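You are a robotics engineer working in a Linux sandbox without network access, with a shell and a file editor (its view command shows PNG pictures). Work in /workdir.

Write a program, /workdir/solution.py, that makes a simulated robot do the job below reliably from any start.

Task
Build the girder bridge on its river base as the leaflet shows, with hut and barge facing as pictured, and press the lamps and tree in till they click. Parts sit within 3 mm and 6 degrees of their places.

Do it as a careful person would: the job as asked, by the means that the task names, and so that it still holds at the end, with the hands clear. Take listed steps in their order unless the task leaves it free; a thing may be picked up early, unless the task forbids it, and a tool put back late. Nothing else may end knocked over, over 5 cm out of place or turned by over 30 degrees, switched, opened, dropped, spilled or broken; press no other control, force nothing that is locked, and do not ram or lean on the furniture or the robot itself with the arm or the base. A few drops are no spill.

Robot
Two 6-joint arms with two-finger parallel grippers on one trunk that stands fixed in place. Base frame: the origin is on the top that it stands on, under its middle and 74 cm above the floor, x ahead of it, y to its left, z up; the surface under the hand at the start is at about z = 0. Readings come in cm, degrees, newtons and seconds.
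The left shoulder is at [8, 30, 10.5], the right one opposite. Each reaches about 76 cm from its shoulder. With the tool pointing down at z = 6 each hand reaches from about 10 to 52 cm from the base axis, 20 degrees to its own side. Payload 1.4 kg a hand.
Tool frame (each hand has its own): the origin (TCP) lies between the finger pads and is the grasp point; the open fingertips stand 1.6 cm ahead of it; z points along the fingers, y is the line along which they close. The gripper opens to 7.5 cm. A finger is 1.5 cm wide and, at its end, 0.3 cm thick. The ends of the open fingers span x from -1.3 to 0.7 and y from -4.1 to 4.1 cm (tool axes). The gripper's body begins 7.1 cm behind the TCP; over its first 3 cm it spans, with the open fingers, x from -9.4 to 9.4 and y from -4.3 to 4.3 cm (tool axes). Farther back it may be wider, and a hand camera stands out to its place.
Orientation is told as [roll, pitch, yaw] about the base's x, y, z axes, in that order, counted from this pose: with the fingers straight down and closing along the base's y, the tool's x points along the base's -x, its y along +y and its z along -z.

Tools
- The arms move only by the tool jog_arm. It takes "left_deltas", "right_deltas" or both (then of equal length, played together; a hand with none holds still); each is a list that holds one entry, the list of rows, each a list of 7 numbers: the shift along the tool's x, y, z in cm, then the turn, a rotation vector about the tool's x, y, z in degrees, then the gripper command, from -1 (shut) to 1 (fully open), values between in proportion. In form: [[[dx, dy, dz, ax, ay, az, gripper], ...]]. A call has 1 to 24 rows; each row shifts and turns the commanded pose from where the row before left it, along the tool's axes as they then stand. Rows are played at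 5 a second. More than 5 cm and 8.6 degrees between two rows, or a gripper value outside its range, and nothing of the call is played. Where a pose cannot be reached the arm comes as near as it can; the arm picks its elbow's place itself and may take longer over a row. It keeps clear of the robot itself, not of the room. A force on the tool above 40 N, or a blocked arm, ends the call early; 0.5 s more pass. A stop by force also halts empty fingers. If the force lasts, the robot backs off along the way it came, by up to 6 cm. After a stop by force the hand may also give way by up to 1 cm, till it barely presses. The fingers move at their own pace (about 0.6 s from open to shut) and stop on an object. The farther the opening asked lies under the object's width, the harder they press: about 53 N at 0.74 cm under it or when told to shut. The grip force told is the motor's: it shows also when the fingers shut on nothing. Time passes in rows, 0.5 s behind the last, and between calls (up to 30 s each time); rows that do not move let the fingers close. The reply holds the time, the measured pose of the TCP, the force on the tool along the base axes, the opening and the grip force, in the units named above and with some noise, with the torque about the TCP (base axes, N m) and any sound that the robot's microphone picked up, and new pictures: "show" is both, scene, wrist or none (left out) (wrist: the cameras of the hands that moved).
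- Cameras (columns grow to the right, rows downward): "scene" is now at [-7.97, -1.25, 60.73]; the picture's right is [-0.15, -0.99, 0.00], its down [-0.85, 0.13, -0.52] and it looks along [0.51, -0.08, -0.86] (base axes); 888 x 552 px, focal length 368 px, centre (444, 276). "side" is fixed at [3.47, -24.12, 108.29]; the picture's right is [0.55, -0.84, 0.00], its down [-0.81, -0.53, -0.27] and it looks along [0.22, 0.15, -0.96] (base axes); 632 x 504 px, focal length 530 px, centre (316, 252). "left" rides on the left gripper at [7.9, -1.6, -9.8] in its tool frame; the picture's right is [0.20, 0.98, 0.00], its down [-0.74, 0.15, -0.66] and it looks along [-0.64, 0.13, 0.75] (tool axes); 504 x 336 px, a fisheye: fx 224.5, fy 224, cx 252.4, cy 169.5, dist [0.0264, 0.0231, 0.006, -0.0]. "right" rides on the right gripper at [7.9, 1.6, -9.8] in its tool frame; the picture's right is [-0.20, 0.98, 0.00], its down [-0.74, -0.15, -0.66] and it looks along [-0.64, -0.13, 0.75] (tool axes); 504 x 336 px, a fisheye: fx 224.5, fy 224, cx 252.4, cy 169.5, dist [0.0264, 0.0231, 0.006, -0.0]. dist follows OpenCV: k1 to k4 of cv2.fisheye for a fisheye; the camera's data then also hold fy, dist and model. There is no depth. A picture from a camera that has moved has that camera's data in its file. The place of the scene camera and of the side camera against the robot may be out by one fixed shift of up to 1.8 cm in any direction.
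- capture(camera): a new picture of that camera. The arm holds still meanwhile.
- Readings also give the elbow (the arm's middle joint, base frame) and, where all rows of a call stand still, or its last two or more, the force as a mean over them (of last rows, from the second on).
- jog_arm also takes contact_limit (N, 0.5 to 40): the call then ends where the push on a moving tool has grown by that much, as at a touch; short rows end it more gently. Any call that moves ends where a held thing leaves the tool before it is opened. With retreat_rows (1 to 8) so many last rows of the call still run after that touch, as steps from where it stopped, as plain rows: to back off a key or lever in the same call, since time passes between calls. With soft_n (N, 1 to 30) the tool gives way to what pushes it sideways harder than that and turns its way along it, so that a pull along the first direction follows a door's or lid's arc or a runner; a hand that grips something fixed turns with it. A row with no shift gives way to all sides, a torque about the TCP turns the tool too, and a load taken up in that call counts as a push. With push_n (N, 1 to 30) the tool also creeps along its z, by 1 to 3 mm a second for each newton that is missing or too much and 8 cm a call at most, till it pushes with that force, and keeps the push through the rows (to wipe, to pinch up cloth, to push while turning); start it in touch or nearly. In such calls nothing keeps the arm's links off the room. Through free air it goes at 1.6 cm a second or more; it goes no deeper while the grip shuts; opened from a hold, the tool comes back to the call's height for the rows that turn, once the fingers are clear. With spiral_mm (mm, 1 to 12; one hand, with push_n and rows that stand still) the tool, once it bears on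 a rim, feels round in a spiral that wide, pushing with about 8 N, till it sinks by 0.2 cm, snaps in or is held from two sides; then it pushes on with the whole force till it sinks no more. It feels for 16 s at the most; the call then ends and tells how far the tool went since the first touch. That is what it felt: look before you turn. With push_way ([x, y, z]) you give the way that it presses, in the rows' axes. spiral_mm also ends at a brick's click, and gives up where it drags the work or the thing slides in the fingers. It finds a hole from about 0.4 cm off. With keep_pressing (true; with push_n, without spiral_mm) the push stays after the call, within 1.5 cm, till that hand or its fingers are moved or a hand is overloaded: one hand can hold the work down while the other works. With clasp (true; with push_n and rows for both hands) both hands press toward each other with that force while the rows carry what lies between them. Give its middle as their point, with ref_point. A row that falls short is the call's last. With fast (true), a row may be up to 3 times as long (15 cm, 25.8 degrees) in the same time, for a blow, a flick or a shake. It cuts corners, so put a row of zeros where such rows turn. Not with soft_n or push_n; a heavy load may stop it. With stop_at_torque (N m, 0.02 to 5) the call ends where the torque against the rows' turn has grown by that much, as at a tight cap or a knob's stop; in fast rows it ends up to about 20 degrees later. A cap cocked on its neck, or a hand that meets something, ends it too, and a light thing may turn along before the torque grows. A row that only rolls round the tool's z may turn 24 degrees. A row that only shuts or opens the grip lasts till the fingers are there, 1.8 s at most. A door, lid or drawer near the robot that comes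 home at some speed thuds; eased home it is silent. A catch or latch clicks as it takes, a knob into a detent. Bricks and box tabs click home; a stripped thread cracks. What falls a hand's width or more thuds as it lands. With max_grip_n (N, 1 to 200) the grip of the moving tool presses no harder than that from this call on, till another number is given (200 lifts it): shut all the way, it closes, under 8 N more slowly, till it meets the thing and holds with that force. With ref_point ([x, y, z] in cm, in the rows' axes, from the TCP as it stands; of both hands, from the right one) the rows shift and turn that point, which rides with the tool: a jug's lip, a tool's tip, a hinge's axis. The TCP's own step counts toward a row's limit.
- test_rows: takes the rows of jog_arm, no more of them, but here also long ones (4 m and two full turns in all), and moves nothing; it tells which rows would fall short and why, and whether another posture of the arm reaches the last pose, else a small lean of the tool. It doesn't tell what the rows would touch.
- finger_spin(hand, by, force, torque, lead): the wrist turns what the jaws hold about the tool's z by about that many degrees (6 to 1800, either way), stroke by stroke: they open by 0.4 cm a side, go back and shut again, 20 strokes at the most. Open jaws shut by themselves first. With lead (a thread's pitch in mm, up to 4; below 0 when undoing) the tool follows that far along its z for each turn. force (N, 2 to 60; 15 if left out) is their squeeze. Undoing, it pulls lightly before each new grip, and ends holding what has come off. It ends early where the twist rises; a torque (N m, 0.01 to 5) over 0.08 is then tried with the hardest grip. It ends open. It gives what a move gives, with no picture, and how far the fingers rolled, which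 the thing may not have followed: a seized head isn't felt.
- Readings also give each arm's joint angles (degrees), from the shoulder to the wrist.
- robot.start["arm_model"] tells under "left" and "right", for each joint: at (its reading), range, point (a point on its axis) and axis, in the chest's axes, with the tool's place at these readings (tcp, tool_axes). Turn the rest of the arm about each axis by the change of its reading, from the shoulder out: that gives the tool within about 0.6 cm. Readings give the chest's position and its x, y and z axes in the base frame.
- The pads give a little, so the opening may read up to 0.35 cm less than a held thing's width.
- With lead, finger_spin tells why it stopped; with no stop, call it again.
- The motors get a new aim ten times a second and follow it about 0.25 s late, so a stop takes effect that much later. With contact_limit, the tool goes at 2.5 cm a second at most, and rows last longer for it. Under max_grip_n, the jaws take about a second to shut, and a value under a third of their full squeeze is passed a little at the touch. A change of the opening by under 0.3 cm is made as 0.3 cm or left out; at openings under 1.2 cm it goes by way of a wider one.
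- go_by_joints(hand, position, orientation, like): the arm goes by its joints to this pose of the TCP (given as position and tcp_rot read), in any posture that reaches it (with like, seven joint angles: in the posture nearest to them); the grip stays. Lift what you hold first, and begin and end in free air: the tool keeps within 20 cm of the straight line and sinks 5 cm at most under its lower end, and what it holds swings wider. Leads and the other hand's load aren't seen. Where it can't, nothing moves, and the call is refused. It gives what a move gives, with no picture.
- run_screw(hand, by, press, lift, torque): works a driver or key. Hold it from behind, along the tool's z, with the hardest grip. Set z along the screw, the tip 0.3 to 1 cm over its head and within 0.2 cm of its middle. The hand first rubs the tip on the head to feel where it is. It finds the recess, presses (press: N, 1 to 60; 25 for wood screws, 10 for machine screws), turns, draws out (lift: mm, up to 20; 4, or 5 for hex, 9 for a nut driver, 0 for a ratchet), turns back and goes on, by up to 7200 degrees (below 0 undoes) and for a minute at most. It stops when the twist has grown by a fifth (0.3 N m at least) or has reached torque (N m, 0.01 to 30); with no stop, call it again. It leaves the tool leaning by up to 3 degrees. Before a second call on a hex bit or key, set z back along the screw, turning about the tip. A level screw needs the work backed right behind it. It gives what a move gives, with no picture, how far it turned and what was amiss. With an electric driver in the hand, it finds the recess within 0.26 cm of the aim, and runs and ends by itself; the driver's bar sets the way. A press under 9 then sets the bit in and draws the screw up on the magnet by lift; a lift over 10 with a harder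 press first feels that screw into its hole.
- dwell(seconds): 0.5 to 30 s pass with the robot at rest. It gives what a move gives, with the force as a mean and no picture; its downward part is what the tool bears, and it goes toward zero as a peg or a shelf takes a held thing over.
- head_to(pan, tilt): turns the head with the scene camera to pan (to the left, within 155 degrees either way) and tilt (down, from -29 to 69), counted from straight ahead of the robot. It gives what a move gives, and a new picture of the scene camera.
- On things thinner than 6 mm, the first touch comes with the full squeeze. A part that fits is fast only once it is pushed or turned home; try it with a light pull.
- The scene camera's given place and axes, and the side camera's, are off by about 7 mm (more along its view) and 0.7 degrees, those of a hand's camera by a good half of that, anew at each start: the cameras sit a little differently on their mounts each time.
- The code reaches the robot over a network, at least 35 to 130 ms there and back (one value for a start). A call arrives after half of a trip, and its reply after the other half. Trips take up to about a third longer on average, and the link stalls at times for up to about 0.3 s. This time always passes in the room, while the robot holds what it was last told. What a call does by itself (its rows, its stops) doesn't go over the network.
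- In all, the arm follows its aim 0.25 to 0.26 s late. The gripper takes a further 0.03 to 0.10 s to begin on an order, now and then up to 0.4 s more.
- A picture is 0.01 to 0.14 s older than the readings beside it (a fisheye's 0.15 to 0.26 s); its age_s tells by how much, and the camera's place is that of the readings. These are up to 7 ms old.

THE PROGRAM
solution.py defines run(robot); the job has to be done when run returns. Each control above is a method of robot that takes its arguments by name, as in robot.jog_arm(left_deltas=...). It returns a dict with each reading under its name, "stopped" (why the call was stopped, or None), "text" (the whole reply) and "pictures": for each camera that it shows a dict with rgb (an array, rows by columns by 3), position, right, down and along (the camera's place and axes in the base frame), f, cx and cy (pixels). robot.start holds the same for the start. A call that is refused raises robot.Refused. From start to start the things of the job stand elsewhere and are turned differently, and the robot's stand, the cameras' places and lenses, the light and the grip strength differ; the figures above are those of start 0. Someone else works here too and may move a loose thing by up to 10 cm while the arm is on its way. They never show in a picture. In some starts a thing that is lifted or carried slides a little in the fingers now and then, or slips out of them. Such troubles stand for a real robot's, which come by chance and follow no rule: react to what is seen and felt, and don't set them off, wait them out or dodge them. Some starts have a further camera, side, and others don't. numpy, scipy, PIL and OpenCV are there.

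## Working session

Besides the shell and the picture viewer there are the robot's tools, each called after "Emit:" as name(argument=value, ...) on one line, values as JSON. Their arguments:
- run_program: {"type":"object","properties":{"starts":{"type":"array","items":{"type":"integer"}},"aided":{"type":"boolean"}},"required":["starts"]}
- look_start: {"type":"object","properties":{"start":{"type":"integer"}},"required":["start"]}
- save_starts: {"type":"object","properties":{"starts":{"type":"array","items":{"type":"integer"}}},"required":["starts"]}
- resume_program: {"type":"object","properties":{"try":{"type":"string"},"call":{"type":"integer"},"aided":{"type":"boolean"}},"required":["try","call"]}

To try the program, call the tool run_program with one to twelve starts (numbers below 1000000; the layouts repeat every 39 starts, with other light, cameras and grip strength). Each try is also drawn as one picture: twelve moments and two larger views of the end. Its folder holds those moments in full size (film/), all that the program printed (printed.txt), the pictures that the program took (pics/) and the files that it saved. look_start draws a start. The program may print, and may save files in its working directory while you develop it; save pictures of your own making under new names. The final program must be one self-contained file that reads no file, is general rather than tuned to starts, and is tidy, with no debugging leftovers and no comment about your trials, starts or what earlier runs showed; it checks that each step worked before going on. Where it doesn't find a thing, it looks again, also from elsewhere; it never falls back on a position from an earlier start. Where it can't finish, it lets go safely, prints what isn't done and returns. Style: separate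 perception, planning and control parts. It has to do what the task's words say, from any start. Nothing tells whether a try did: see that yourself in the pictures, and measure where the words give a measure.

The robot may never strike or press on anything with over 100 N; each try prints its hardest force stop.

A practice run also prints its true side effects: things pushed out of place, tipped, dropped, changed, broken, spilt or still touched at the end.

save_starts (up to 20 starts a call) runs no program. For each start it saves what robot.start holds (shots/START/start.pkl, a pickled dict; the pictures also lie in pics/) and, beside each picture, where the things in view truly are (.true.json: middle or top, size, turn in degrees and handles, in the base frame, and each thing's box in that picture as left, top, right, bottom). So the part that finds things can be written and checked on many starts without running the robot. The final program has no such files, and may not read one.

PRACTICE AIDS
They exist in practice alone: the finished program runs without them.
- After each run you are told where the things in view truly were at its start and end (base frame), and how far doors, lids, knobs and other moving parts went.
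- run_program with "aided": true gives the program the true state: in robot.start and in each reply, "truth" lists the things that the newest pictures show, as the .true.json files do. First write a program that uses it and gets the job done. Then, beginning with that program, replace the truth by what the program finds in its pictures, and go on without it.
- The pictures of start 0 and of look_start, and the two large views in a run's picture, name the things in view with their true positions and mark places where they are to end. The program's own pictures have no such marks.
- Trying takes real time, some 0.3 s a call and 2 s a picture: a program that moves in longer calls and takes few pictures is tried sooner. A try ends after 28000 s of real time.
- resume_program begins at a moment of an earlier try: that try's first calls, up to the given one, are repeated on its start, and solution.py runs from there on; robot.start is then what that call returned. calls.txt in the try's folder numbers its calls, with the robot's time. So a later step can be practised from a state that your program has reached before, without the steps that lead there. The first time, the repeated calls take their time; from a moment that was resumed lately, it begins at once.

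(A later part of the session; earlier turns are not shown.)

```bash
cd /workdir/src; sed -n 1,290p g_plan.py
```

```text
# ======================================================================================================
# Planning
# ======================================================================================================

JOINT_REACH = np.array([45, 45, 35, 22, 17, 11])
TRANSIT_ROOM = 2.0
TUCKED = np.array([(-15, 70, 80, 0), (-45, 125, 80, 0)]) * DEG


def finger_skin(side):
    points = []
    for z in (1.55, 1.2, 0.8, 0.4, -0.1, -0.6, -1.2, -1.8, -2.5, -3.2, -4, -4.7, -6):
        rear, *faces = (np.interp(-z, -FINGER_SECTIONS[:, 0], column) for column in FINGER_SECTIONS.T[1:])
        points += [(x, side * y, z) for x in np.linspace(rear, FINGER_FRONT, int(4.6 - 0.9 * z)) for y in faces]
    return np.array(points)


class Probe:
    """Points on moving bodies, in small clusters. Each group is a frame's number, the room it wants, and points."""

    SIZE = 24

    def __init__(self, groups):
        clusters = [(number, room, cluster) for number, room, points in groups for cluster in self._split(points)]
        self.frames, self.room, points = (np.array(column) for column in zip(*clusters))
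        self.centres = (points.min(axis=1) + points.max(axis=1)) / 2
        self.radii = np.linalg.norm(points - self.centres[:, None], axis=2).max(axis=1) + self.room
        self.points = np.swapaxes(points, 1, 2).astype(np.float32)

    def _split(self, points):
        if len(points) <= self.SIZE:
            return [np.resize(points, (self.SIZE, 3))]
        ordered = points[np.argsort(points[:, np.ptp(points, axis=0).argmax()])]
        return [cluster for half in np.array_split(ordered, 2) for cluster in self._split(half)]


@functools.cache
def arm_probe(load=None, links=True):
    """The probe for the frames of Arm.frames, with a part of the given kind in the hand."""
    groups = [(5, 0.2, skin(LINKS[5], 1.5)), (6, 0.3, skin(CAMERA, 1.3)), (7, 0, finger_skin(1)),
              (8, 0, finger_skin(-1))]
    if links:
        groups += [(number, 0.4, skin(LINKS[number], 3.2)) for number in (2, 3, 4)]
        groups.append((1, 0.4, np.array([point for point in skin(LINKS[1], 3.2) if point[2] > 8])))
    return Probe(groups + ([(9, 1.2, skin(load.shape, 1.0))] if load else []))


@functools.cache
def hand_corners(load=None):
    tips = lattice([0], [0], [1.5])
    return Probe([(5, 0, skin(LINKS[5], 20)), (6, 0, skin(CAMERA, 20)), (7, 0, tips), (8, 0, tips)]
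                 + ([(9, 0.5, skin(load.shape, 4))] if load else []))


class Space:
    """Obstacles as boxes, from (shape, pose, padding) triples."""

    def __init__(self, obstacles):
        poses = np.array([pose for shape, pose, _ in obstacles for _ in shape.boxes])
        boxes = np.vstack([shape.boxes for shape, _, _ in obstacles])
        self.padding = np.array([padding for shape, _, padding in obstacles for _ in shape.boxes])
        self.halves = (np.ptp(boxes, axis=1) / 2).astype(np.float32)
        poses[:, :3, 3] = apply(poses, boxes.mean(axis=1, keepdims=True))[:, 0]
        self.inverses, self.centres = inverse(poses)[:, :3].astype(np.float32), poses[:, :3, 3].astype(np.float32)
        extents = np.einsum("nij,nj->ni", np.abs(poses[:, :3, :3]), self.halves) + self.padding[:, None]
        self.extents = extents.astype(np.float32)

    def room_at(self, points, enough):
        return self.clearance(Probe([(0, 0, [np.zeros(3)])]), np.array([[shift(*point)] for point in points]), enough)

    def clearance(self, probe, frames, enough):
        """For each set of frames the room around the probe, told exactly only up to enough."""
        frames = frames.astype(np.float32)
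        centres = apply(frames[:, probe.frames], probe.centres[:, None])[:, :, 0].astype(np.float32)
        reach = (probe.radii + enough).astype(np.float32)
        middle, span = (centres.max(axis=0) + centres.min(axis=0)) / 2, np.ptp(centres, axis=0) / 2
        apart = np.abs(middle[:, None] - self.centres) - span[:, None] - self.extents
        cluster, box = np.nonzero(apart.max(axis=2) < reach[:, None])
        apart = np.abs(centres[:, cluster] - self.centres[box]) - self.extents[box]
        case, pair = np.nonzero(functools.reduce(np.maximum, np.moveaxis(apart, 2, 0)) < reach[cluster])
        cluster, box = cluster[pair], box[pair]
        relative = self.inverses[box] @ frames[case, probe.frames[cluster]]
        beyond = np.abs(relative[:, :, :3] @ probe.points[cluster] + relative[:, :, 3:]) - self.halves[box, :, None]
        outside = np.sqrt(np.sum(np.maximum(beyond, 0) ** 2, axis=1).min(axis=1))
        distance = outside + np.minimum(beyond.max(axis=1).min(axis=1), 0) - self.padding[box] - probe.room[cluster]
        room = np.full(len(frames), float(enough))
        np.minimum.at(room, case, distance)
        return room


OWN_LINKS = [Space([(shape, np.eye(4), 0.0)]) for shape in LINKS[:3]]
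BARRED_ZONES = [Space([(shape, np.eye(4), 0.0)]) for shape in BARRED]


def arm_room(space, frames, load=None, enough=TRANSIT_ROOM):
    """The room between an arm and the obstacles, or between its hand and its own links or the zones barred to it."""
    room = space.clearance(arm_probe(load), frames, enough)
    for number, link in enumerate(OWN_LINKS):
        room = np.minimum(room, link.clearance(hand_corners(load), inverse(frames[:, [number]]) @ frames, enough))
    for number, zone in enumerate(BARRED_ZONES, 10):
        room = np.minimum(room, zone.clearance(arm_probe(None, False), inverse(frames[:, [number]]) @ frames, enough))
    return room


def joint_distance(first, second):
    """Roughly how far the hand travels between two sets of joint angles."""
    return np.linalg.norm((first - second) * JOINT_REACH, axis=-1)


def cheapest_route(costs, goals):
    """The route from node 0 to the nearest goal (None if there is none), and each node's cost to that goal."""
    remaining, following, _ = dijkstra(costs, False, goals, return_predecessors=True, min_only=True)
    route = [0]
    while following[route[-1]] >= 0:
        route.append(following[route[-1]])
    return (route if np.isfinite(remaining[0]) else None), remaining


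class Way:
    """Seeks a free way for an arm to some joint angles, by growing routes from both ends until two meet.

    The room wanted around the arm grows with the distance from the ends; the longer it takes, the less is asked for.
    """

    ATTEMPTS = 500

    def __init__(self, world, arm, goal):
        self.arm, self.ends, self.space = arm, np.array([arm.joints, goal]), Space(world.obstacles([arm, arm.load]))
        self.end_room, self.strictness = self._room(self.ends), 1.0

    def find(self):
        """The joint angles to pass, or None."""
        trees, route = [[[end]] for end in self.ends], [self.ends[0]]
        for attempt in range(self.ATTEMPTS):
            side, self.strictness = attempt % 2, max(1 - attempt / 250, 0.45)
            if attempt:
                route = self._grow(trees[side], self._aim(trees[side], attempt))
            other = route and self._grow(trees[1 - side], route[-1])
            if other and np.allclose(other[-1], route[-1]):
                return self._shorten((route + other[-2::-1])[::1 - 2 * side])
        return None

    def _room(self, joints):
        return arm_room(self.space, self.arm.frames(joints, self.arm.gap), self.arm.load and self.arm.load.kind)

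    def _free_share(self, start, end):
        """How much of a straight way can be gone."""
        shares = (1 - np.cos(np.linspace(0, math.pi, int(joint_distance(start, end) / 1.8) + 5))) / 2
        joints = start + shares[1:, None] * (end - start)
        wanted = (np.minimum(self.end_room, 0.7 * self.strictness * self.end_room) - 0.05
                  + 0.1 * self.strictness ** 1.5 * joint_distance(joints[:, None], self.ends))
        free = self._room(joints) > np.minimum(wanted.min(axis=1), 0.99 * self.strictness * TRANSIT_ROOM)
        free &= self.arm.leeway(joints) > min(self.arm.leeway(self.ends).min() - DEG, 0)
        return shares[np.cumprod(free).sum()]

    def _aim(self, tree, attempt):
        """Random joint angles: above the tree's root, drawn in between the two ends, or near any of its tips."""
        arm, boldness = self.arm, min(attempt / 60, 1)
        if attempt % 6 in (1, 2):
            rise = RANDOM.uniform(4, 14) * (UP + RANDOM.normal(0, 0.15 + 0.8 * boldness, 3))
            aim = arm.joints_for(shift(*rise) @ arm.links(tree[0][0])[5])
        elif attempt % 6 in (3, 4):
            aim = self.ends[0] + RANDOM.uniform() * (self.ends[1] - self.ends[0]) + RANDOM.normal(0, boldness / 2, 6)
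            aim[1:5] += RANDOM.uniform(0.2, 1) * (RANDOM.choice(TUCKED) - aim[1:5])
        else:
            aim = np.full(6, np.nan)
        if not np.isfinite(aim).all():
            aim = tree[RANDOM.integers(len(tree))][-1] + RANDOM.normal(0, 5, 6) / JOINT_REACH
        return np.clip(aim, arm.low + 3 * DEG, arm.high - 3 * DEG)

    def _grow(self, tree, aim):
        """Adds to a tree the route that gets nearest to the aim, and gives it; None if it gets nowhere."""
        route = tree[joint_distance(np.array([route[-1] for route in tree]), aim).argmin()]
        share = self._free_share(route[-1], aim)
        if share < 1 and share * joint_distance(route[-1], aim) < 1:
            return None
        tree.append(route + [aim if share == 1 else route[-1] + 0.8 * share * (aim - route[-1])])
        return tree[-1]

    def _shorten(self, route):
        path, here = [], 0
        while here < len(route) - 1:
            here = next(there for there in range(len(route) - 1, here, -1)
                        if there == here + 1 or self._free_share(route[here], route[there]) == 1)
            path.append(route[here])
        return path


def headroom(world, arm, tool):
    """The pose up to 3 cm above a tool pose at which a loaded arm begins or ends its travel."""
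    tools = np.array([shift(z=rise) @ tool for rise in range(4)])
    joints = arm.joints_for(tools)
    room = arm_room(Space(world.obstacles([arm, arm.load])), arm.frames(np.nan_to_num(joints), arm.gap))
    fine = (arm.leeway(joints) > 2 * DEG) & (room > min(room[0], 0.8) - 0.05)
    return tools[np.cumprod(fine[1:]).sum()]


def plan_views(world, arm, target, nearest, without=(), unlike=()):
    """Costs and joint angles, best first, at which the hand's camera sees the target, if possible not from some eyes."""
    angles = RANDOM.uniform((0, 32, -80, 10, -25), (360, 85, 80, 28, 25), (9000, 5)) * DEG
    (azimuth, elevation, roll, above, aside), ranges = angles.T, nearest + 32 * RANDOM.uniform(0, 1, len(angles)) ** 2
    cameras = turn(2, azimuth) @ turn(0, -90 * DEG - elevation) @ turn(2, roll)
    sight = cameras[:, :3, 2].copy()
    cameras[:, :3, 3] = target - sight * ranges[:, None]
    joints = arm.joints_for(cameras @ turn(1, aside) @ turn(0, -above) @ inverse(arm.mount))
    costs = (0.1 * ranges + 0.012 * joint_distance(joints, arm.joints) + 2 * np.abs(elevation - 52 * DEG)
             + np.hypot(above - 15 * DEG, aside))
    for eye in unlike:
        costs += 4 * np.maximum(sight @ unit(target - eye), 0) ** 8
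    chosen = np.flatnonzero(arm.leeway(joints) > 6 * DEG)
    chosen = chosen[np.argsort(costs[chosen])]
    space, bodies = Space(world.obstacles([arm, arm.load], parked=True)), world.bodies([*world.arms, *without])
    for start in range(0, len(chosen), 60):
        batch = chosen[start:start + 60]
        in_view = cast(bodies, target, -sight[batch])[0] * ranges[batch] < 1
        room = arm_room(space, arm.frames(joints[batch], WIDEST), arm.load and arm.load.kind)
        for number in batch[in_view & (room > 1.8)]:
            yield costs[number], joints[number]


def hand_frames(arm, tools, gaps):
    """Like Arm.frames for the hand alone, from tool poses."""
    shut, opened = arm.frames(np.array([arm.joints] * 2), [0, 1])
    return (tools @ inverse(shut[5]))[:, None] @ (shut + np.reshape(gaps, (-1, 1, 1, 1)) * (opened - shut))


@functools.cache
def grasps_of(kind):
    """All ways to hold a kind of part: the tool's poses in its frame, the widths, and a cost for each."""
    poses, widths, costs = [], [], []
    for axis, faces, cost, points in kind.grips:
        for point, sign, angle in itertools.product(points, (1, -1), np.arange(36) * 10 * DEG):
            closing, ahead = sign * np.eye(3)[axis], np.eye(3)[(axis + 1) % 3]
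            pose = frame(np.array([np.cross(closing, ahead), closing, ahead]).T, point)
            pose = pose @ turn(1, angle) @ shift(*-FINGERTIP)
            if not poses or np.abs((kind.symmetries @ pose)[:, None] - poses).max(axis=(2, 3)).min() > 1e-6:
                poses.append(pose)
                widths.append(faces)
                costs.append(cost + 0.25 * math.hypot(*point[:2]))
    poses, widths, costs = np.array(poses), np.array(widths), np.array(costs)
    frames = hand_frames(Arm("left", shift(7.9, 0, -8.6)), poses, widths + 0.1)
    clear = Space([(kind.shape, np.eye(4), 0.0)]).clearance(arm_probe(None, False), frames, 0.1) > 0.01
    return poses[clear], widths[clear], costs[clear]


class Stop:
    """A pose in which a part rests, with the variants in which a hand may meet it there.

    A girder may lean a little in its slot. With skew, the fingers may close askew and so pull the part straight.
    """

    def __init__(self, kind, pose, cost=0.0, spare=1.4, skew=False):
        leans = (0, -3.5, 3.5, -6.5, 6.5) if kind in GIRDERS and pose[2, 2] > 0.9 else (0,)
        skews = list(itertools.product((0, -11, 11), (0, -20, 20))) if skew and not kind.round else [(0, 0)]
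        variants = [(kind.levelled(pose) @ twin, shift(z=0.45) @ turn(0, lean * DEG) @ shift(z=-0.45),
                     shift(*FINGERTIP) @ turn(0, roll * DEG) @ turn(2, spin * DEG) @ shift(*-FINGERTIP),
                     cost + 0.035 * lean ** 2 + 0.3 * abs(roll) + 0.2 * abs(spin), spare + 1.2 * bool(roll or spin))
                    for twin in kind.symmetries for lean in leans for roll, spin in skews]
        self.rests, self.leans, self.skews, self.extra, self.spares = (np.array(column) for column in zip(*variants))
        self.costs = self.examined = None
        self.stances = {}

    def tools(self, variants, grasps):
        return self.rests[variants] @ self.leans[variants] @ grasps @ self.skews[variants]


class Stance:
    """How an arm takes a part that rests in a pose, or leaves it there.

    reach is the tool's pose against the resting part, grasp that against the held part, and away the way that the
    open hand goes back.
    """

    def __init__(self, arm, rest, tool, grasp, width, gap, away, in_air=False):
        self.arm, self.rest, self.tool, self.reach, self.grasp = arm, rest, tool, inverse(rest) @ tool, grasp
        self.width, self.gap, self.away, self.in_air = width, gap, away, in_air


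def posture_costs(arm, tools):
    """How awkward tool poses are for an arm; infinite where it cannot take them."""
    joints = arm.joints_for(tools)
    leeway = arm.leeway(joints) / DEG
    overlook = tools[:, 2, :3] @ unit(arm.mount[:3, 3])
    costs = (0.2 + (np.maximum(14 - leeway, 0) / 9) ** 2 + 1.5 * (1 + tools[:, 2, 2])
             + 5 * np.maximum(0.45 - overlook, 0) + 0.3 * joints[:, 4] ** 2)
    return np.where(leeway > 3, costs, np.inf)


class Transfer:
    """Finds the cheapest chain of stances that brings a part to one of the goal poses.
```

```bash
cd /workdir/src; sed -n 291,541p g_plan.py
```

```text
    The graph has a node for each stop (a pose in which the part rests) and for each hold (an arm with a grasp).
    Stops link the holds that work there, and holds of different arms are linked by hand-overs in the air.
    Links are first priced by the arm's posture alone and examined only when the cheapest route uses them.
    """

    HANDOVER, PASSING_SPARE, BATCH = 7.0, 2.0, 32

    def __init__(self, world, part, goals, stopovers=(), skew=False, handovers=False, shunned=()):
        self.world, self.part, self.goals = world, part, list(range(1, len(goals) + 1))
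        self.spaces = {arm: Space(world.obstacles([arm, part], parked=True)) for arm in world.arms}
        self.itself = Space([(part.kind.shape, np.eye(4), 0.0)])
        self.grasps, self.widths, self.grasp_costs = grasps_of(part.kind)
        holder = world.holder(part)
        if holder:
            self.grasps = np.concatenate([self.grasps, [inverse(holder.hold)]])
            self.widths, self.grasp_costs = np.append(self.widths, holder.gap + 0.2), np.append(self.grasp_costs, 0)
        self.count, self.twins = len(self.grasps), part.kind.symmetries[::6 if part.kind.round else 1]
        self.stops = [Stop(part.kind, part.pose, skew=skew), *goals, *stopovers]
        for stop in self.stops:
            stop.costs = np.hstack([self._estimate(stop, arm, shunned) for arm in world.arms])
            stop.examined = np.zeros(stop.costs.shape, bool)
        if holder:
            self.stops[0].costs[:], self.stops[0].examined[:] = np.inf, True
            self.stops[0].costs[0, (world.arms.index(holder) + 1) * self.count - 1] = 0.1
        self.passes, self.meetings = self._estimate_passes() if handovers else np.zeros((0, 0, 1)), {}
        self.cost, self.chain = self._solve()

    def _estimate(self, stop, arm, shunned):
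        corners = apply(self.grasps, np.vstack([lattice((-9.5, 0), (-4.3, 4.3), [-7]), arm.mount[:3, 3]]))
        variant, grasp = np.nonzero((corners @ stop.rests[:, 2, :3].T + stop.rests[:, 2, 3]).min(axis=1).T > 0.3)
        tools = stop.tools(variant, self.grasps[grasp])
        costs = np.full((len(stop.rests), self.count), np.inf, np.float32)
        costs[variant, grasp] = posture_costs(arm, tools) + 0.7 * self.grasp_costs[grasp] + stop.extra[variant]
        for tool in (tool for other_arm, tool in shunned if other_arm is arm):
            apart = angle_between(tools, tool) / (35 * DEG) + np.linalg.norm((tools - tool)[:, :3, 3], axis=1) / 4
            costs[variant, grasp] += 4 * np.maximum(1 - apart, 0)
        return costs

    def _estimate_passes(self):
        """A cost for each grasp of the left hand with each grasp of the right hand on each twin of the part."""
        tips, palms = np.moveaxis(apply(self.twins @ self.grasps[:, None], [FINGERTIP, (0, 0, -9)]), 2, 0)
        apart = distance(palms[:, None, :1], palms)
        likely = ((apart > 16) & (distance(tips[:, None, :1], tips) > 1.5)
                  & (distance(palms[:, None, :1], tips) > 9.2) & (distance(tips[:, None, :1], palms) > 9.2))
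        return np.where(likely, self.HANDOVER + 0.1 * np.abs(apart - 20), np.inf)

    def _solve(self):
        first_hold = len(self.stops)
        links = np.array([stop.costs.min(axis=0) for stop in self.stops])
        for _ in range(120):
            passes = self.passes.min(axis=2)
            (stops, holds), (left, right) = np.nonzero(np.isfinite(links)), np.nonzero(np.isfinite(passes))
            ends = np.append(stops, first_hold + left), first_hold + np.append(holds, self.count + right)
            graph = csr_array((np.append(links[stops, holds], passes[left, right]), ends),
                              shape=(first_hold + 2 * self.count,) * 2)
            route, remaining = cheapest_route(graph, self.goals)
            if route is None:
                break
            spent, chain, sound, untried = dijkstra(graph, False, 0), [], True, []
            for a, b in itertools.pairwise(route):
                number, hold = min(a, b), max(a, b) - first_hold
                if number >= first_hold:
                    pair = number - first_hold, hold - self.count
                    link = *pair, self.passes[pair].argmin()
                    untried += [link] * (link not in self.meetings)
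                    chain += self.meetings.get(link, [])[::1 if a < b else -1]
                    continue
                stop = self.stops[number]
                link = stop.costs[:, hold].argmin(), hold
                if not stop.examined[link]:
                    further_costs = np.minimum(spent[number] + remaining, remaining[number] + spent)
                    self._examine_stop(stop, further_costs[first_hold:])
                    links[number], sound = stop.costs.min(axis=0), False
                chain.append(stop.stances.get(link))
            if sound and not untried:
                return remaining[0], chain
            if sound:
                self._examine_pass(*untried[0])
        return np.inf, None

    def _examine_stop(self, stop, further_costs):
        """Examines the most promising stances at a stop: the grip, the lift and the open hand's way back."""
        promise = np.where(stop.examined, np.inf, stop.costs + further_costs)
        best = np.argsort(promise, axis=None)[:min(self.BATCH, np.isfinite(promise).sum())]
        all_variants, all_holds = np.unravel_index(best, promise.shape)
        stop.examined[all_variants, all_holds] = True
        for side in np.unique(all_holds // self.count):
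            arm, chosen = self.world.arms[side], all_holds // self.count == side
            variants, holds = all_variants[chosen], all_holds[chosen]
            grasps, widths = self.grasps[holds % self.count], self.widths[holds % self.count]
            tools, gaps = stop.tools(variants, grasps), np.minimum(widths + stop.spares[variants], WIDEST)
            room = self._room(arm, tools, gaps, np.tile(self.part.kind.lift * UP, (len(holds), 1)), (0, 0.5, 1))
            aways, away_room = self._ways_back(arm, tools, gaps, stop.rests[variants], room > 0.03)
            extra = 2 * (1 - room) ** 2 + 6 * np.maximum(0.4 - away_room, 0)
            stop.costs[variants, holds] += np.where(np.minimum(room, away_room) > 0.03, extra, np.inf)
            for variant, hold, *details in zip(variants, holds, tools, grasps, widths, gaps, aways):
                stop.stances[variant, hold] = Stance(arm, stop.rests[variant], *details)

    def _ways_back(self, arm, tools, gaps, rests, wanted):
        """The best straight way off the part for each tool pose, backward, upward or between, and its room."""
        aways, room = np.zeros((len(tools), 3)), np.full(len(tools), -1.0)
        beyond = apply(rests, self.part.kind.shape.points) - apply(tools, [FINGERTIP])
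        for rise in (0, 0.5, 1):
            cases = np.flatnonzero(wanted & (room < 0.4))
            if len(cases):
                ways = unit(rise * UP - (1 - rise) * tools[cases, :3, 2])
                ways *= np.clip(np.einsum("npi,ni->np", beyond[cases], ways).max(axis=1) + 1.8, 2.5, 8)[:, None]
                found = self._room(arm, tools[cases], gaps[cases], ways, (0, 0.3, 0.65, 1), rests[cases])
                better = found > room[cases]
                aways[cases[better]], room[cases[better]] = ways[better], found[better]
        return aways, room

    def _room(self, arm, tools, gaps, ways, shares, part_poses=None):
        """The least room of an open hand on straight ways, with the part as an obstacle if its poses are given."""
        moved = np.repeat(tools, len(shares), axis=0)
        moved[:, :3, 3] += (ways[:, None] * np.array(shares)[:, None]).reshape(-1, 3)
        joints = arm.joints_for(moved)
        frames = arm.frames(np.nan_to_num(joints), np.repeat(gaps, len(shares)))
        room = np.where(arm.leeway(joints) > 2 * DEG, arm_room(self.spaces[arm], frames, None, 1.0), -1)
        if part_poses is not None:
            local = np.repeat(inverse(part_poses), len(shares), axis=0)[:, None] @ frames
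            room = np.minimum(room, self.itself.clearance(arm_probe(None, False), local, 1.0))
        return room.reshape(len(tools), -1).min(axis=1)

    def _crowding_costs(self, side, grasp, twins, costs):
        """Raises the costs of passes from one hand's grasp by how near the other hand comes on its way in or out."""
        others, turns = np.nonzero(np.isfinite(costs))
        gaps = np.minimum(self.widths + self.PASSING_SPARE, WIDEST)
        frames = hand_frames(self.world.arms[side], self.grasps[[grasp] * 2], [gaps[grasp], self.widths[grasp]])
        hand = Space([(shape, pose, 0.0) for poses in frames for shape, pose in zip(ARM_SHAPES[5:], poses[5:])])
        for back in (0, 2.5, 5) if len(others) else ():
            tools = twins[turns] @ self.grasps[others] @ shift(z=-back)
            frames = hand_frames(self.world.arms[1 - side], tools, gaps[others])
            room = hand.clearance(arm_probe(None, False), frames, 1.5)
            crowding = np.where(room > 0.45, self.HANDOVER + 3 * (1.5 - room), np.inf)
            costs[others, turns] = np.maximum(costs[others, turns], crowding)

    def _examine_pass(self, left, right, twin):
        """Looks for a pose in the air in which both arms can hold the part, best with their cameras looking down."""
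        self._crowding_costs(0, left, self.twins, self.passes[left])
        self._crowding_costs(1, right, inverse(self.twins), self.passes[:, right])
        estimate, self.passes[left, right, twin] = self.passes[left, right, twin], np.inf
        if not np.isfinite(estimate):
            return
        twins, grasps, widths = self.twins[[0, twin]], self.grasps[[left, right]], self.widths[[left, right]]
        tools = twins @ grasps
        left_palm, right_palm = apply(tools, [(0, 0, -9)])[:, 0]
        yaw, roll, spin = RANDOM.uniform((-110, -135, 0), (110, -45, 360), (4000, 3)).T * DEG
        poses = turn(2, yaw) @ turn(0, roll) @ turn(2, spin) @ upright(unit(left_palm - right_palm))
        poses[:, :3, 3] = RANDOM.uniform((16, -16, 12), (42, 16, 36), (len(poses), 3))
        gazes = [(tool @ arm.mount)[:3, 2] for arm, tool in zip(self.world.arms, tools)]
        merit = -0.02 * (poses[:, 0, 3] + poses[:, 2, 3]) - 0.6 * (poses[:, 2, :3] @ sum(gazes))
        poses = self.world.stand @ poses
        leeway = np.min([arm.leeway(arm.joints_for(poses @ tool)) for arm, tool in zip(self.world.arms, tools)], axis=0)
        merit = np.where(leeway > 8 * DEG, merit + np.minimum(leeway / (22 * DEG), 1), -np.inf)
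        for number in np.argsort(-merit)[:min(30, np.isfinite(merit).sum())]:
            holds = zip(self.world.arms, poses[number] @ twins, poses[number] @ tools, grasps, widths)
            stances = [Stance(arm, pose, tool, grasp, width, min(width + self.PASSING_SPARE, WIDEST),
                              -5.5 * tool[:3, 2], True) for arm, pose, tool, grasp, width in holds]
            if self._arms_apart(stances) and all(
                    self._room(s.arm, s.tool[None], [s.gap], s.away[None], (0, 0.3, 0.6, 1), s.rest[None]) > 0.3
                    for s in stances):
                self.passes[left, right, twin] = estimate + max(0, 1 - leeway[number] / (18 * DEG))
                self.meetings[left, right, twin] = stances
                return

    def _arms_apart(self, stances):
        """Whether each arm keeps well away from the room and from the links behind the other's hand."""
        frames = [s.arm.frames(s.arm.joints_for(s.tool)[None], s.gap) for s in stances]
        links = [Space([(shape, pose, 0.0) for shape, pose in zip(LINKS[:5], poses[0])]) for poses in frames]
        return all(other.clearance(arm_probe(), own, 3) > 2.2
                   and arm_room(self.spaces[stance.arm], own, self.part.kind) > 1.9
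                   for stance, own, other in zip(stances, frames, links[::-1]))


def free_places(world, part, count):
    """Places on level ground with room for a part, the best first."""
    radius = part.kind.shape.radius
    places = lattice(np.arange(-44, 8, 2.5), np.arange(-46, 52, 2.5))
    heights = np.array([ground_height(*(places + corner).T) for corner in lattice(*[(-radius, radius)] * 2)])
    places = np.column_stack([places, heights[0]])[(np.ptp(heights, axis=0) == 0) & (heights[0] <= BOARD_TOP)]
    places = places[np.all((places[:, :2] > np.array([TABLE.low[0], CABLES_Y]) + radius)
                           & (places[:, :2] < TABLE.high[:2] - radius - 2), axis=1)]
    room = Space(world.obstacles([*world.arms, part, TABLE, BOARD])).room_at(places + UP, radius + 6)
    reaches = np.array([distance(places[:, :2], (arm.stand @ arm.foot)[:2, 3]) for arm in world.arms])
    merit = room - 0.1 * reaches.max(axis=0) - 0.1 * np.abs(reaches - 40).min(axis=0)
    merit[(room < radius + 1) | (apply(inverse(world.stand), places)[:, 0] < 11)] = -np.inf
    for _ in range(count):
        if np.isfinite(merit.max()):
            place = places[merit.argmax()]
            merit[distance(places, place) < 9] = -np.inf
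            yield place


def stopovers(world, part, spots=8):
    """Stops at which the part can be left for a while: free slots for a girder, else free level ground."""
    if part.kind in GIRDERS:
        return [Stop(part.kind, slot, 4.0, 1.1) for slot in RACK_SLOTS if world.vacant(slot, [part])]
    return [Stop(part.kind, shift(*place) @ yaw @ rest, 2.5) for place in free_places(world, part, spots)
            for yaw in turn(2, RANDOM.uniform(0, 1) + np.arange(8) * 45 * DEG) for rest in part.kind.steady_rests]


def in_the_way(world, seat):
    """The loose parts that lie in or on a seat."""
    space = Space([(seat.kind.shape, shift(z=rise) @ seat.pose, 0.0) for rise in (0, seat.kind.lift)])
    return [part for part in world.loose()
            if space.room_at(apply(part.pose, skin(part.kind.shape, 1.0)), 1).min() < 0.4]


def plan_transfer(world, seat, parts, shunned):
    """The best transfer of one of the parts to the seat; harder means are tried only if the simple ones are poor."""
    best, girder = None, seat.kind in GIRDERS
    for good_enough, roundabout, handovers in ((6, False, False), (0 if girder else 17, True, False), (0, True, True)):
        for part in parts:
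            transfer = Transfer(world, part, [Stop(part.kind, seat.pose, spare=0.9)],
                                stopovers(world, part) if roundabout else (),
                                roundabout and not girder, handovers, shunned)
            if transfer.chain and (best is None or transfer.cost < best.cost):
                best = transfer
        if best and best.cost < good_enough:
            break
    return best


def plan_setting_aside(world, part, shunned, away_from=()):
    """A transfer of a part to any free place that is well away from some points; None if there is none."""
    goals = [stop for stop in stopovers(world, part, 12) if all(distance(stop.rests[0, :3, 3], point) > 19 for point in away_from)]
    transfer = goals and Transfer(world, part, goals, (), part.kind not in GIRDERS, False, shunned)
    return transfer if transfer and transfer.chain else None


def plan_release(world, arm):
    """Two tool poses, one above the other, between which a load may be lowered however it lies in the fingers."""
    space, top = Space(world.obstacles([arm, arm.load], parked=True)), 2 * arm.load.kind.shape.radius + 2
    for place, yaw in itertools.product(free_places(world, arm.load, 12), (0, 40, -40, 80, -80)):
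        tools = np.array([shift(*place + rise * UP) for rise in (top, 2.2)]) @ turn(2, yaw * DEG) @ turn(1, math.pi)
        joints = arm.joints_for(tools)
        if arm.leeway(joints).min() > 4 * DEG and arm_room(space, arm.frames(joints, WIDEST)).min() > 0.5:
            return tools
    return None


def plan_clearing(world, places, keep, shunned):
    """A transfer that takes the loose part nearest to some crowded places well away from them."""
    for part in sorted(world.loose(), key=lambda other: distance(places, other.centre).min()):
        if part not in keep and distance(places, part.centre).min() < 17 and part.kind not in GIRDERS:
            transfer = plan_setting_aside(world, part, shunned, places)
            if transfer:
                return transfer
    return None
```

```bash
cd /workdir/src; cat h_rig.py i_survey.py
```

```text
# ======================================================================================================
# Control
# ======================================================================================================

class Setback(Exception):
    """A step has not gone as planned, so the builder has to look and plan again."""


def told_tool(reply, hand):
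    roll, pitch, yaw = np.array(reply[f"{hand}_tcp_rot"]) * DEG
    return shift(*reply[f"{hand}_position"]) @ turn(2, yaw) @ turn(1, pitch) @ turn(0, roll) @ turn(1, math.pi)


class Rig:
    """Moves the robot, and keeps the world's arms in step with its readings."""

    def __init__(self, robot):
        self.robot = robot
        self.world = World([Arm(hand, inverse(told_tool(robot.start, hand)) @ View(robot.start["pictures"][hand]).pose)
                            for hand in HANDS])
        self.openings, self.clicked = dict.fromkeys(self.world.arms, WIDEST), False
        self.read(robot.start)

    def read(self, reply):
        self.reply = self.listen(reply)
        for arm in self.world.arms:
            arm.joints, arm.gap = arm.told_joints(told_tool(reply, arm.hand)), reply[f"{arm.hand}_finger_gap"]
            if arm.load:
                arm.load.pose = arm.tool @ arm.hold

    def listen(self, reply):
        self.clicked |= bool(re.search("heard:.*(snap|click)", reply.get("text", "")))
        return reply

    def force(self, arm):
        """The force on the tool, in the kit's axes."""
        force = self.reply.get(f"{arm.hand}_mean force", self.reply[f"{arm.hand}_ft_force"])
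        return arm.stand[:3, :3] @ force

    def play(self, arm, joints=(), still=0, **options):
        """Passes through the joint angles, one row each, and rests for some rows. Tells why it stopped, if it did."""
        poses = arm.told_tool(np.vstack([arm.joints, *joints]))
        steps = [untwist(step) for step in inverse(poses[:-1]) @ poses[1:]] + [np.zeros(6)] * still
        rows = [[*step[:3].tolist(), *(step[3:] / DEG).tolist(), 2 * float(self.openings[arm]) / WIDEST - 1]
                for step in steps]
        for start in range(0, len(rows), 24):
            try:
                self.read(self.robot.jog_arm(**{f"{arm.hand}_deltas": [rows[start:start + 24]]}, **options))
            except self.robot.Refused as refusal:
                raise Setback(str(refusal)) from refusal
            if arm.load and arm.gap < 0.12:
                raise Setback(f"the {arm.load.kind.name} has left the fingers")
            trouble = self.reply["stopped"] or ("out of reach" if "out of reach" in self.reply["text"] else None)
            if trouble:
                return trouble
        return None

    def grip(self, arm, opening):
        if abs(opening - self.openings[arm]) > 0.05:
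            self.openings[arm] = opening
            self.play(arm, still=2)

    def slide(self, arm, *tools, pace=1.0, still=2, **options):
        """Takes the tool through some poses on straight lines, at so many cm a row."""
        poses = [arm.tool]
        for tool in tools:
            start, step = poses[-1], untwist(inverse(poses[-1]) @ tool)
            rows = math.ceil(max(np.linalg.norm(step[:3]) / pace, np.linalg.norm(step[3:]) / (4 * DEG), 1))
            poses += [start @ twist(step * row / rows) for row in range(1, rows + 1)]
        joints = arm.joints_for(np.array(poses))
        joints = joints[1:] + arm.joints - joints[0]
        if arm.leeway(joints).min() < -3 * DEG:
            raise Setback("a pose is out of reach")
        return self.play(arm, np.clip(joints, arm.low, arm.high), still, **options)

    def reach(self, arm, *tools, tolerance):
        """Slides, and then makes up for what the soft joints have left of the way."""
        for way in (tools, tools[-1:], tools[-1:]):
            if distance(arm.tool[:3, 3], tools[-1][:3, 3]) > tolerance:
                stopped = self.slide(arm, *way, pace=0.8)
                if stopped:
                    raise Setback(stopped)

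    def press(self, arm):
        """Presses the load straight down, harder and harder. Tells whether it clicked."""
        for newtons in (15, 22, 30):
            if not self.clicked:
                self.play(arm, still=12, push_n=newtons, push_way=(-arm.tool[2, :3]).tolist())
        self.ease(arm)
        return self.clicked

    def ease(self, arm):
        """Takes back a downward push."""
        self.play(arm, still=3)
        for _ in range(5):
            if self.force(arm)[2] > 5:
                self.slide(arm, shift(z=0.025 * self.force(arm)[2]) @ arm.tool, pace=0.25, still=3)

    def travel(self, arm, goal, opening=None):
        """Takes the arm to some joint angles on a free way. An empty hand arrives with the given opening."""
        if opening and opening < arm.gap and not arm.load:
            self.grip(arm, opening)
        path = Way(self.world, arm, goal).find() if arm.leeway(goal) > 0 else None
        if path is None:
            raise Setback("there is no free way")
        self.follow(arm, path)
        if opening and not arm.load:
            self.grip(arm, opening)

    def follow(self, arm, path):
        for number, joints in enumerate(path, 1):
            poses = arm.told_tool(np.linspace(arm.joints, joints, 12))
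            effort = max(joint_distance(arm.joints, joints) / 6, angle_between(poses[1:], poses[:-1]).max() / DEG)
            rows = int(effort + 2 * effort ** 0.5 + 1)
            shares = (1 - np.cos(np.linspace(0, math.pi, rows + 1)[1:, None])) / 2
            stopped = self.play(arm, arm.joints + shares * (joints - arm.joints), 2 * (number == len(path)), fast=True)
            if stopped:
                raise Setback(stopped)

    def unfold(self, arm):
        """Draws the hand up and in, and parks the arm. That needs no knowledge of the room."""
        self.follow(arm, [np.array([arm.joints[0], *TUCKED[0], 0]), arm.parked])

    def park(self, arm):
        if joint_distance(arm.joints, arm.parked) > 3:
            self.travel(arm, arm.parked)

    def make_way(self, arm):
        for other in self.world.arms:
            if other is not arm:
                self.park(other)

    def gaze(self, pan, tilt=57):
        self.read(self.robot.head_to(pan=float(pan), tilt=tilt))
        return scene_view(self.world, self.reply["pictures"]["scene"])

    def look(self, arm, bent=False):
        reply = self.listen(self.robot.capture(camera=arm.hand))
        return wrist_view(self.world, arm, reply["pictures"][arm.hand], bent)


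class Surveyor:
    """Finds the kit and its parts with the cameras of head and hands."""

    CLOSE = 34

    def __init__(self, rig):
        self.rig, self.world, self.pan, self.clutter = rig, rig.world, 0.0, []

    def get_bearings(self):
        """Finds the river base, and shows it to each hand from three sides, from which the arm's errors are learned."""
        rig, world = self.rig, self.world
        for arm in world.arms:
            rig.unfold(arm)
        pan = rig.reply["head pan, tilt"][0]
        if not any(rig.gaze(pan + more, tilt) for tilt in (57, 45) for more in (0, 25, -25, 50, -50)):
            raise Setback("the river base is not to be seen")
        self.pan = 0.7 * math.atan2(*inverse(world.stand)[1::-1, 3]) / DEG
        for arm in world.arms:
            target, eyes = np.array([-3, np.clip((arm.stand @ arm.foot)[1, 3], -8, 8), 3]), []
            while len(arm.sightings) < 3 and len(eyes) < 7:
                view = self.look_at(target, unlike=eyes, arms=[arm], nearest=24)
                eyes.append(view.eye if view else target)

    def look_at(self, target, without=(), unlike=(), arms=None, nearest=19):
        """A view of a point from whichever hand gets a good one most easily; None if neither does."""
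        rig, world = self.rig, self.world
        options = [(cost + 0.5 * (joint_distance(arm.joints, arm.parked) < 3), arm, joints) for arm in arms or world.arms
                   for cost, joints in itertools.islice(plan_views(world, arm, target, nearest, without, unlike), 0, 9, 4)]
        for _, arm, joints in sorted(options, key=lambda option: option[0]):
            try:
                rig.make_way(arm)
                rig.travel(arm, joints, WIDEST)
                return rig.look(arm)
            except Setback:
                continue
        return None

    def update(self):
        """Sees whether the loose parts are still where they were, and finds those that are not."""
        if self.world.loose():
            audit(self.world, self.rig.gaze(self.pan))
        self.take_stock()

    def inspect(self, part, seat, view=None):
        """A view that shows a part in its seat: the given one, or a close one from one of three sides; else None.

        The hut is looked at from the front, as it looks the same either way round from above and from its gables.
        """
        centre = apply(seat.pose, seat.kind.shape.centre)
        eyes = list(centre + [(0, 0, 1), (0, 1, 1), (0, -1, 1), (1, 0, 1)]) if seat.kind is HUT else []
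        for number in range(4):
            if number:
                view = self.look_at(centre, [part], eyes, nearest=17)
            if view and is_seated(self.world, part, seat, view):
                return view
            eyes += [view.eye] if view else []
        return None

    def review(self):
        """Puts in doubt those of the uppermost loose-fitting parts that are no longer seen in their seats."""
        view = None
        for part in filter(None, (self.world.seated(seat) for seat in SEATS if seat.kind in (*GIRDERS, BARGE, HUT))):
            still_good = view and distance(view.eye, part.centre) < 27 and visible_share(self.world, part, view) > 0.6
            view = self.inspect(part, part.seat, view if still_good else None)
            if not view:
                part.question()

    def take_stock(self):
        """Looks until all parts are sure, or all places have been seen."""
        world, search, hint = self.world, None, None
        while world.missing():
            doubtful = sorted(world.doubtful(), key=lambda part: (part.kind in world.missing()) + part.clarity)
            if doubtful:
                hint = doubtful[-1].centre if hint is None and not world.wary else hint
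                self.examine(doubtful[-1])
                continue
            search = search or self.search(hint)
            if not next(search, False):
                break
        world.parts, world.wary = [part for part in world.parts if part.sure], False

    def examine(self, part):
        """Looks closely at a doubtful part, and settles what it and others near it are, if the view is enough for that."""
        world = self.world
        view = self.look_at(part.centre, [part], [seen.eye for seen in part.views])
        if view is None:
            world.parts.remove(part)
            return
        for other in sorted(world.doubtful(), key=lambda other: distance(other.centre, view.eye)):
            if other is part or (not other.views and distance(other.centre, view.eye) < self.CLOSE
                                 and visible_share(world, other, view) > 0.8):
                trust, lead = appraise(world, other, view)
                looks = min(len(other.views), 4) - 1
                if trust > (0.59, 0.53, 0.49, 0.45)[looks] and lead > (1.2, 1.1, 1.05, 1)[looks]:
                    other.sure, other.slack = True, 0.3
                elif trust < (0.33, 0.39, 0.43, 1)[looks] and other is part:
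                    world.parts.remove(part)
                    self.clutter.append(part.centre)

    def search(self, hint):
        """Adds doubtful parts from one picture after another: from the head, then of the ground that is least known."""
        rig, world = self.rig, self.world
        rig.make_way(None)
        world.wary = True
        places = lattice(np.arange(TABLE.low[0] + 2, TABLE.high[0] - 2, 2.5), np.arange(CABLES_Y - 8, TABLE.high[1], 2.5), [1.2])
        places[:, 2] += ground_height(*places.T[:2])
        room = Space(world.obstacles([*world.arms, World.LOW_AIR])).room_at(places, 1)
        reach = np.min([distance(places, (arm.stand @ arm.foot)[:3, 3]) for arm in world.arms], axis=0)
        places = places[(room > 0.9) & (reach < 66) & (apply(inverse(world.stand), places)[:, 0] > -4)]
        unseen = np.ones(len(places)) if hint is None else 1 + 20 * np.exp(-(distance(places, hint) / 14) ** 2)
        neighbours = np.exp(-(distance(places[:, None], places) / 7) ** 2)
        for number in range(28):
            if number in (0, 3, 4):
                view, farthest, left = rig.gaze(self.pan + {0: 0, 3: 30, 4: -30}[number]), 200, 0.1 if number == 0 else 0.7
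            else:
                best = np.argmax(unseen * (neighbours @ unseen))
                unseen *= 1 - 0.8 * neighbours[best] ** 4
                view, farthest, left = self.look_at(places[best], nearest=27), 42, 0.03
            if view:
                ranges = distance(places, view.eye)
                clear = cast(world.bodies(), view.eye, unit(places - view.eye))[0] * ranges < 1
                unseen[clear & (ranges < farthest) & view.covers(view.project(places), 25)] *= left
                discover(world, view, farthest, () if view.fisheye else self.clutter)
                yield True
```

```bash
cd /workdir/src; cat j_hand.py k_build.py
```

```text
class Handler:
    """Takes parts up and puts them down, and checks each move in the picture of the hand's camera."""

    DITHER = [(0, 0), (0, 0), (0.16, 0.16), (-0.16, -0.16), (0.16, -0.16), (-0.16, 0.16)]

    def __init__(self, rig):
        self.rig, self.world = rig, rig.world

    def take(self, part, stance, giving=None):
        """Grips a part and lifts it, or, with the stance of a giving arm, takes it over in the air."""
        rig, arm = self.rig, stance.arm
        if not giving:
            rig.make_way(arm)
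        rig.travel(arm, arm.joints_for(shift(*stance.away) @ stance.tool), stance.gap)
        above = arm.tool
        try:
            self.close_on(part, stance)
            if not giving:
                self.lift(arm, headroom(self.world, arm, shift(z=part.kind.lift) @ arm.tool))
        except Setback:
            arm.load = None
            if not giving:
                part.question()
            rig.grip(arm, stance.gap)
            rig.slide(arm, above)
            raise
        if giving:
            self.let_go(giving)
            rig.park(giving.arm)
        refit_held(self.world, arm, rig.look(arm))

    def close_on(self, part, stance):
        rig, arm = self.rig, stance.arm

        def measured_tool(slide, spin):
            if not refit_resting(self.world, part, rig.look(arm), slide, spin) and not stance.in_air:
                raise Setback(f"the {part.kind.name} is not where it was")
            return part.kind.nearest_twin(part.pose, stance.rest) @ stance.reach

        tool = measured_tool(0.45, 5)
        rig.reach(arm, shift(*0.8 * stance.away) @ tool, tool, tolerance=0.3)
        tool = measured_tool(0.2, 2)
        rig.reach(arm, tool, tolerance=0.17)
        rig.grip(arm, 0)
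        if not -0.45 < arm.gap - stance.width < 0.3:
            raise Setback(f"the fingers have not closed well on the {part.kind.name}")
        miss = untwist(inverse(tool) @ arm.tool) * (1, 0, 1, 0, 1, 0)
        arm.load, arm.hold, part.clarity = part, inverse(stance.grasp @ twist(miss)), 0.62

    def lift(self, arm, tool):
        if self.rig.slide(arm, shift(z=1) @ arm.tool, tool, pace=0.5, contact_limit=15):
            raise Setback(f"the {arm.load.kind.name} does not come up")

    def carry(self, stance, rise):
        """Brings the load to where it is to be left, or so far above. Gives the pose in which it is to be left."""
        rig, arm = self.rig, stance.arm
        wanted = stance.tool @ inverse(stance.grasp)

        def require_planned_grasp():
            slid = stance.grasp @ arm.hold
            tip = apply(stance.grasp, FINGERTIP)
            if distance(apply(slid, tip), tip) > 0.55 or angle_between(slid, np.eye(4)) > 8 * DEG:
                raise Setback(f"the {arm.load.kind.name} has slid in the fingers")

        require_planned_grasp()
        rig.make_way(arm)
        tool = shift(z=rise) @ wanted @ inverse(arm.hold)
        rig.travel(arm, arm.joints_for(headroom(self.world, arm, tool) if rise else tool))
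        if not refit_held(self.world, arm, rig.look(arm)) and not stance.in_air:
            raise Setback(f"the {arm.load.kind.name} is not clearly seen in the hand")
        require_planned_grasp()
        return wanted

    def put(self, stance, seat=None):
        """Leaves the load on the ground, in a slot or in its seat."""
        rig, arm = self.rig, stance.arm
        part = arm.load
        wanted = self.carry(stance, part.kind.lift)
        above = arm.tool
        try:
            if seat or part.kind in GIRDERS:
                self.insert(arm, wanted, seat)
            else:
                tool = wanted @ inverse(arm.hold)
                rig.slide(arm, shift(z=0.8) @ tool, still=0)
                rig.slide(arm, shift(z=-0.15) @ tool, pace=0.25)
        except Setback:
            if arm.gap > 0.12:
                self.lift(arm, above)
            raise
        part.pose, part.clarity = stance.rest, 0.0
        self.let_go(stance)

    def let_go(self, stance):
        stance.arm.load = None
        self.rig.grip(stance.arm, stance.gap)
        self.rig.slide(stance.arm, shift(*stance.away) @ stance.arm.tool, pace=0.7)

    def release(self, arm):
        """Lowers the load by feel on to free ground, however it lies in the fingers, and lets it go."""
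        rig, part, tools = self.rig, arm.load, plan_release(self.world, arm)
        if tools is None:
            raise Setback(f"there is no room to put the {part.kind.name} down")
        rig.make_way(arm)
        rig.travel(arm, arm.joints_for(tools[0]))
        rig.slide(arm, tools[1], pace=0.3, contact_limit=9)
        arm.load, part.pose = None, part.kind.settled(part.pose)
        part.question()
        rig.grip(arm, WIDEST)
        rig.slide(arm, tools[0])

    def insert(self, arm, wanted, seat):
        """Lines the load up over its socket and pushes it home. If it lands on the rim, it is lifted to try again."""
        rig, part, kind = self.rig, arm.load, arm.load.kind

        def measure(bent=False):
            view = rig.look(arm, bent)
            if not refit_held(self.world, arm, view):
                raise Setback(f"the {kind.name} is not clearly seen in the hand")
            target = seat_offset(self.world, seat, wanted, view) @ wanted
            return kind.nearest_twin(target, part.pose) if kind.round else target

        def tool_at(height, aside=(0, 0)):
            return shift(*aside, height) @ target @ inverse(arm.hold)

        target, hover, rig.clicked = wanted, kind.lift - 0.8, False
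        rig.slide(arm, tool_at(hover + 0.4), still=0)
        for aside in self.DITHER:
            for _ in range(4):
                rig.slide(arm, tool_at(hover, aside), pace=0.4)
                target = measure()
                if misfit(kind, part.pose, shift(*aside) @ target)[0] < 0.11:
                    break
            for depth in (0.15, 0.3, 0.4):
                rig.slide(arm, tool_at(-depth, aside), pace=0.25)
                if kind.round and rig.clicked:
                    return rig.ease(arm)
                target, aside = measure(True), (0, 0)
                beside, lowest, highest = misfit(kind, part.pose, target)
                if lowest > 0.5:
                    break
                if kind.round:
                    if rig.press(arm):
                        return None
                elif beside < 0.25 and highest < 0.28:
                    return highest > 0.1 and rig.slide(arm, shift(z=-0.2) @ arm.tool, pace=0.15, still=0)
            self.lift(arm, shift(z=hover + depth) @ arm.tool)
        raise Setback(f"the {kind.name} does not go in")
class Builder:
    """Fills the seats in the leaflet's order, and goes on from whatever a setback has left."""

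    TRIES_PER_SEAT, TIME_LIMIT = 12, 6000

    def __init__(self, robot):
        self.rig = Rig(robot)
        self.world, self.surveyor, self.handler = self.rig.world, Surveyor(self.rig), Handler(self.rig)
        self.shunned, self.tries, self.unseen = [], dict.fromkeys(SEATS, 0), 0

    def build(self):
        self.surveyor.get_bearings()
        self.fill_seats()
        self.surveyor.review()
        self.fill_seats()

    def fill_seats(self):
        while (seat := self.next_seat()) and self.rig.reply["time_s"] < self.TIME_LIMIT:
            self.tries[seat] += 1
            try:
                self.fill(seat)
            except Setback as setback:
                print(f"{seat.name}: {setback}")

    def next_seat(self):
        return next((seat for seat in SEATS if not self.world.seated(seat) and self.tries[seat] < self.TRIES_PER_SEAT
                     and all(self.world.seated(host) for host in seat.hosts)), None)

    def held_part(self):
        """The part that a hand still holds, if any. One that has left the fingers is put in doubt."""
        for arm in self.world.arms:
            if arm.load:
                part, arm.load = arm.load, None
                self.rig.play(arm, still=2)
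                if arm.gap > 0.12:
                    arm.load = part
                    self.unseen = 0 if refit_held(self.world, arm, self.rig.look(arm)) else self.unseen + 1
                    return part
                part.pose = part.kind.settled(part.pose)
                part.question()
        self.unseen = 0
        return None

    def fill(self, seat):
        """Brings a part to the seat, or does what has to be done first."""
        world, held = self.world, self.held_part()
        if held:
            return self.go_on_with(held, seat)
        self.surveyor.update()
        parts = world.loose(seat.kind)
        for part in in_the_way(world, seat):
            if part not in parts:
                return self.execute(plan_setting_aside(world, part, self.shunned, [seat.pose[:3, 3]]))
            if lies_at(part.kind, part.pose, seat.pose, 0.6) and not part.kind.round and self.surveyor.inspect(part, seat):
                return part.settle_in(seat)
            parts = [part]
        transfer = plan_transfer(world, seat, parts, self.shunned)
        if transfer:
            return self.execute(transfer, seat)
        self.tries[seat] += 1 if parts else 3
        if not parts:
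            raise Setback("the part is not to be found")
        crowded = [seat.pose[:3, 3], *(part.centre for part in parts)]
        return self.execute(plan_clearing(world, crowded, parts, self.shunned))

    def go_on_with(self, held, seat):
        """Brings a part that is in a hand to the seat if it can, or else puts it down."""
        if self.unseen < 2:
            transfer = held.kind is seat.kind and plan_transfer(self.world, seat, [held], self.shunned)
            if transfer:
                return self.execute(transfer, seat)
            transfer = plan_setting_aside(self.world, held, self.shunned)
            if transfer:
                return self.execute(transfer)
        return self.handler.release(self.world.holder(held))

    def execute(self, transfer, seat=None):
        if not transfer:
            raise Setback("there is no way to bring the part there")
        part, giving = transfer.part, None
        for number, stance in enumerate(transfer.chain):
            try:
                if number % 2 == 0:
                    if stance:
                        self.handler.take(part, stance, giving)
                    giving = None
                elif stance.in_air:
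                    self.handler.carry(stance, 0)
                    giving = stance
                else:
                    final = seat if stance is transfer.chain[-1] else None
                    self.handler.put(stance, final)
                    self.confirm(part, final, self.rig.look(stance.arm))
            except Setback:
                self.shunned.append((stance.arm, stance.tool))
                raise

    def confirm(self, part, seat, view):
        """Checks that a part that has been let go rests where it should. Lamps and tree have clicked by now."""
        if seat and (part.kind.round or self.surveyor.inspect(part, seat, view)):
            part.settle_in(seat)
        elif seat or not refit_resting(self.world, part, view):
            part.question()
            raise Setback(f"the {part.kind.name} does not rest where it was put")

    def withdraw(self):
        """Puts down what is still in a hand, and parks both arms."""
        for _ in range(3):
            try:
                held = self.held_part()
                if held:
                    self.handler.release(self.world.holder(held))
                return self.rig.make_way(None)
            except Setback as setback:
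                print(f"withdrawing: {setback}")


def run(robot):
    builder = Builder(robot)
    try:
        builder.build()
    except Setback as setback:
        print(f"Stopped: {setback}")
    builder.withdraw()
    undone = [seat.name for seat in SEATS if not builder.world.seated(seat)]
    print("Not done: " + ", ".join(undone) if undone else "The bridge is built.")
```

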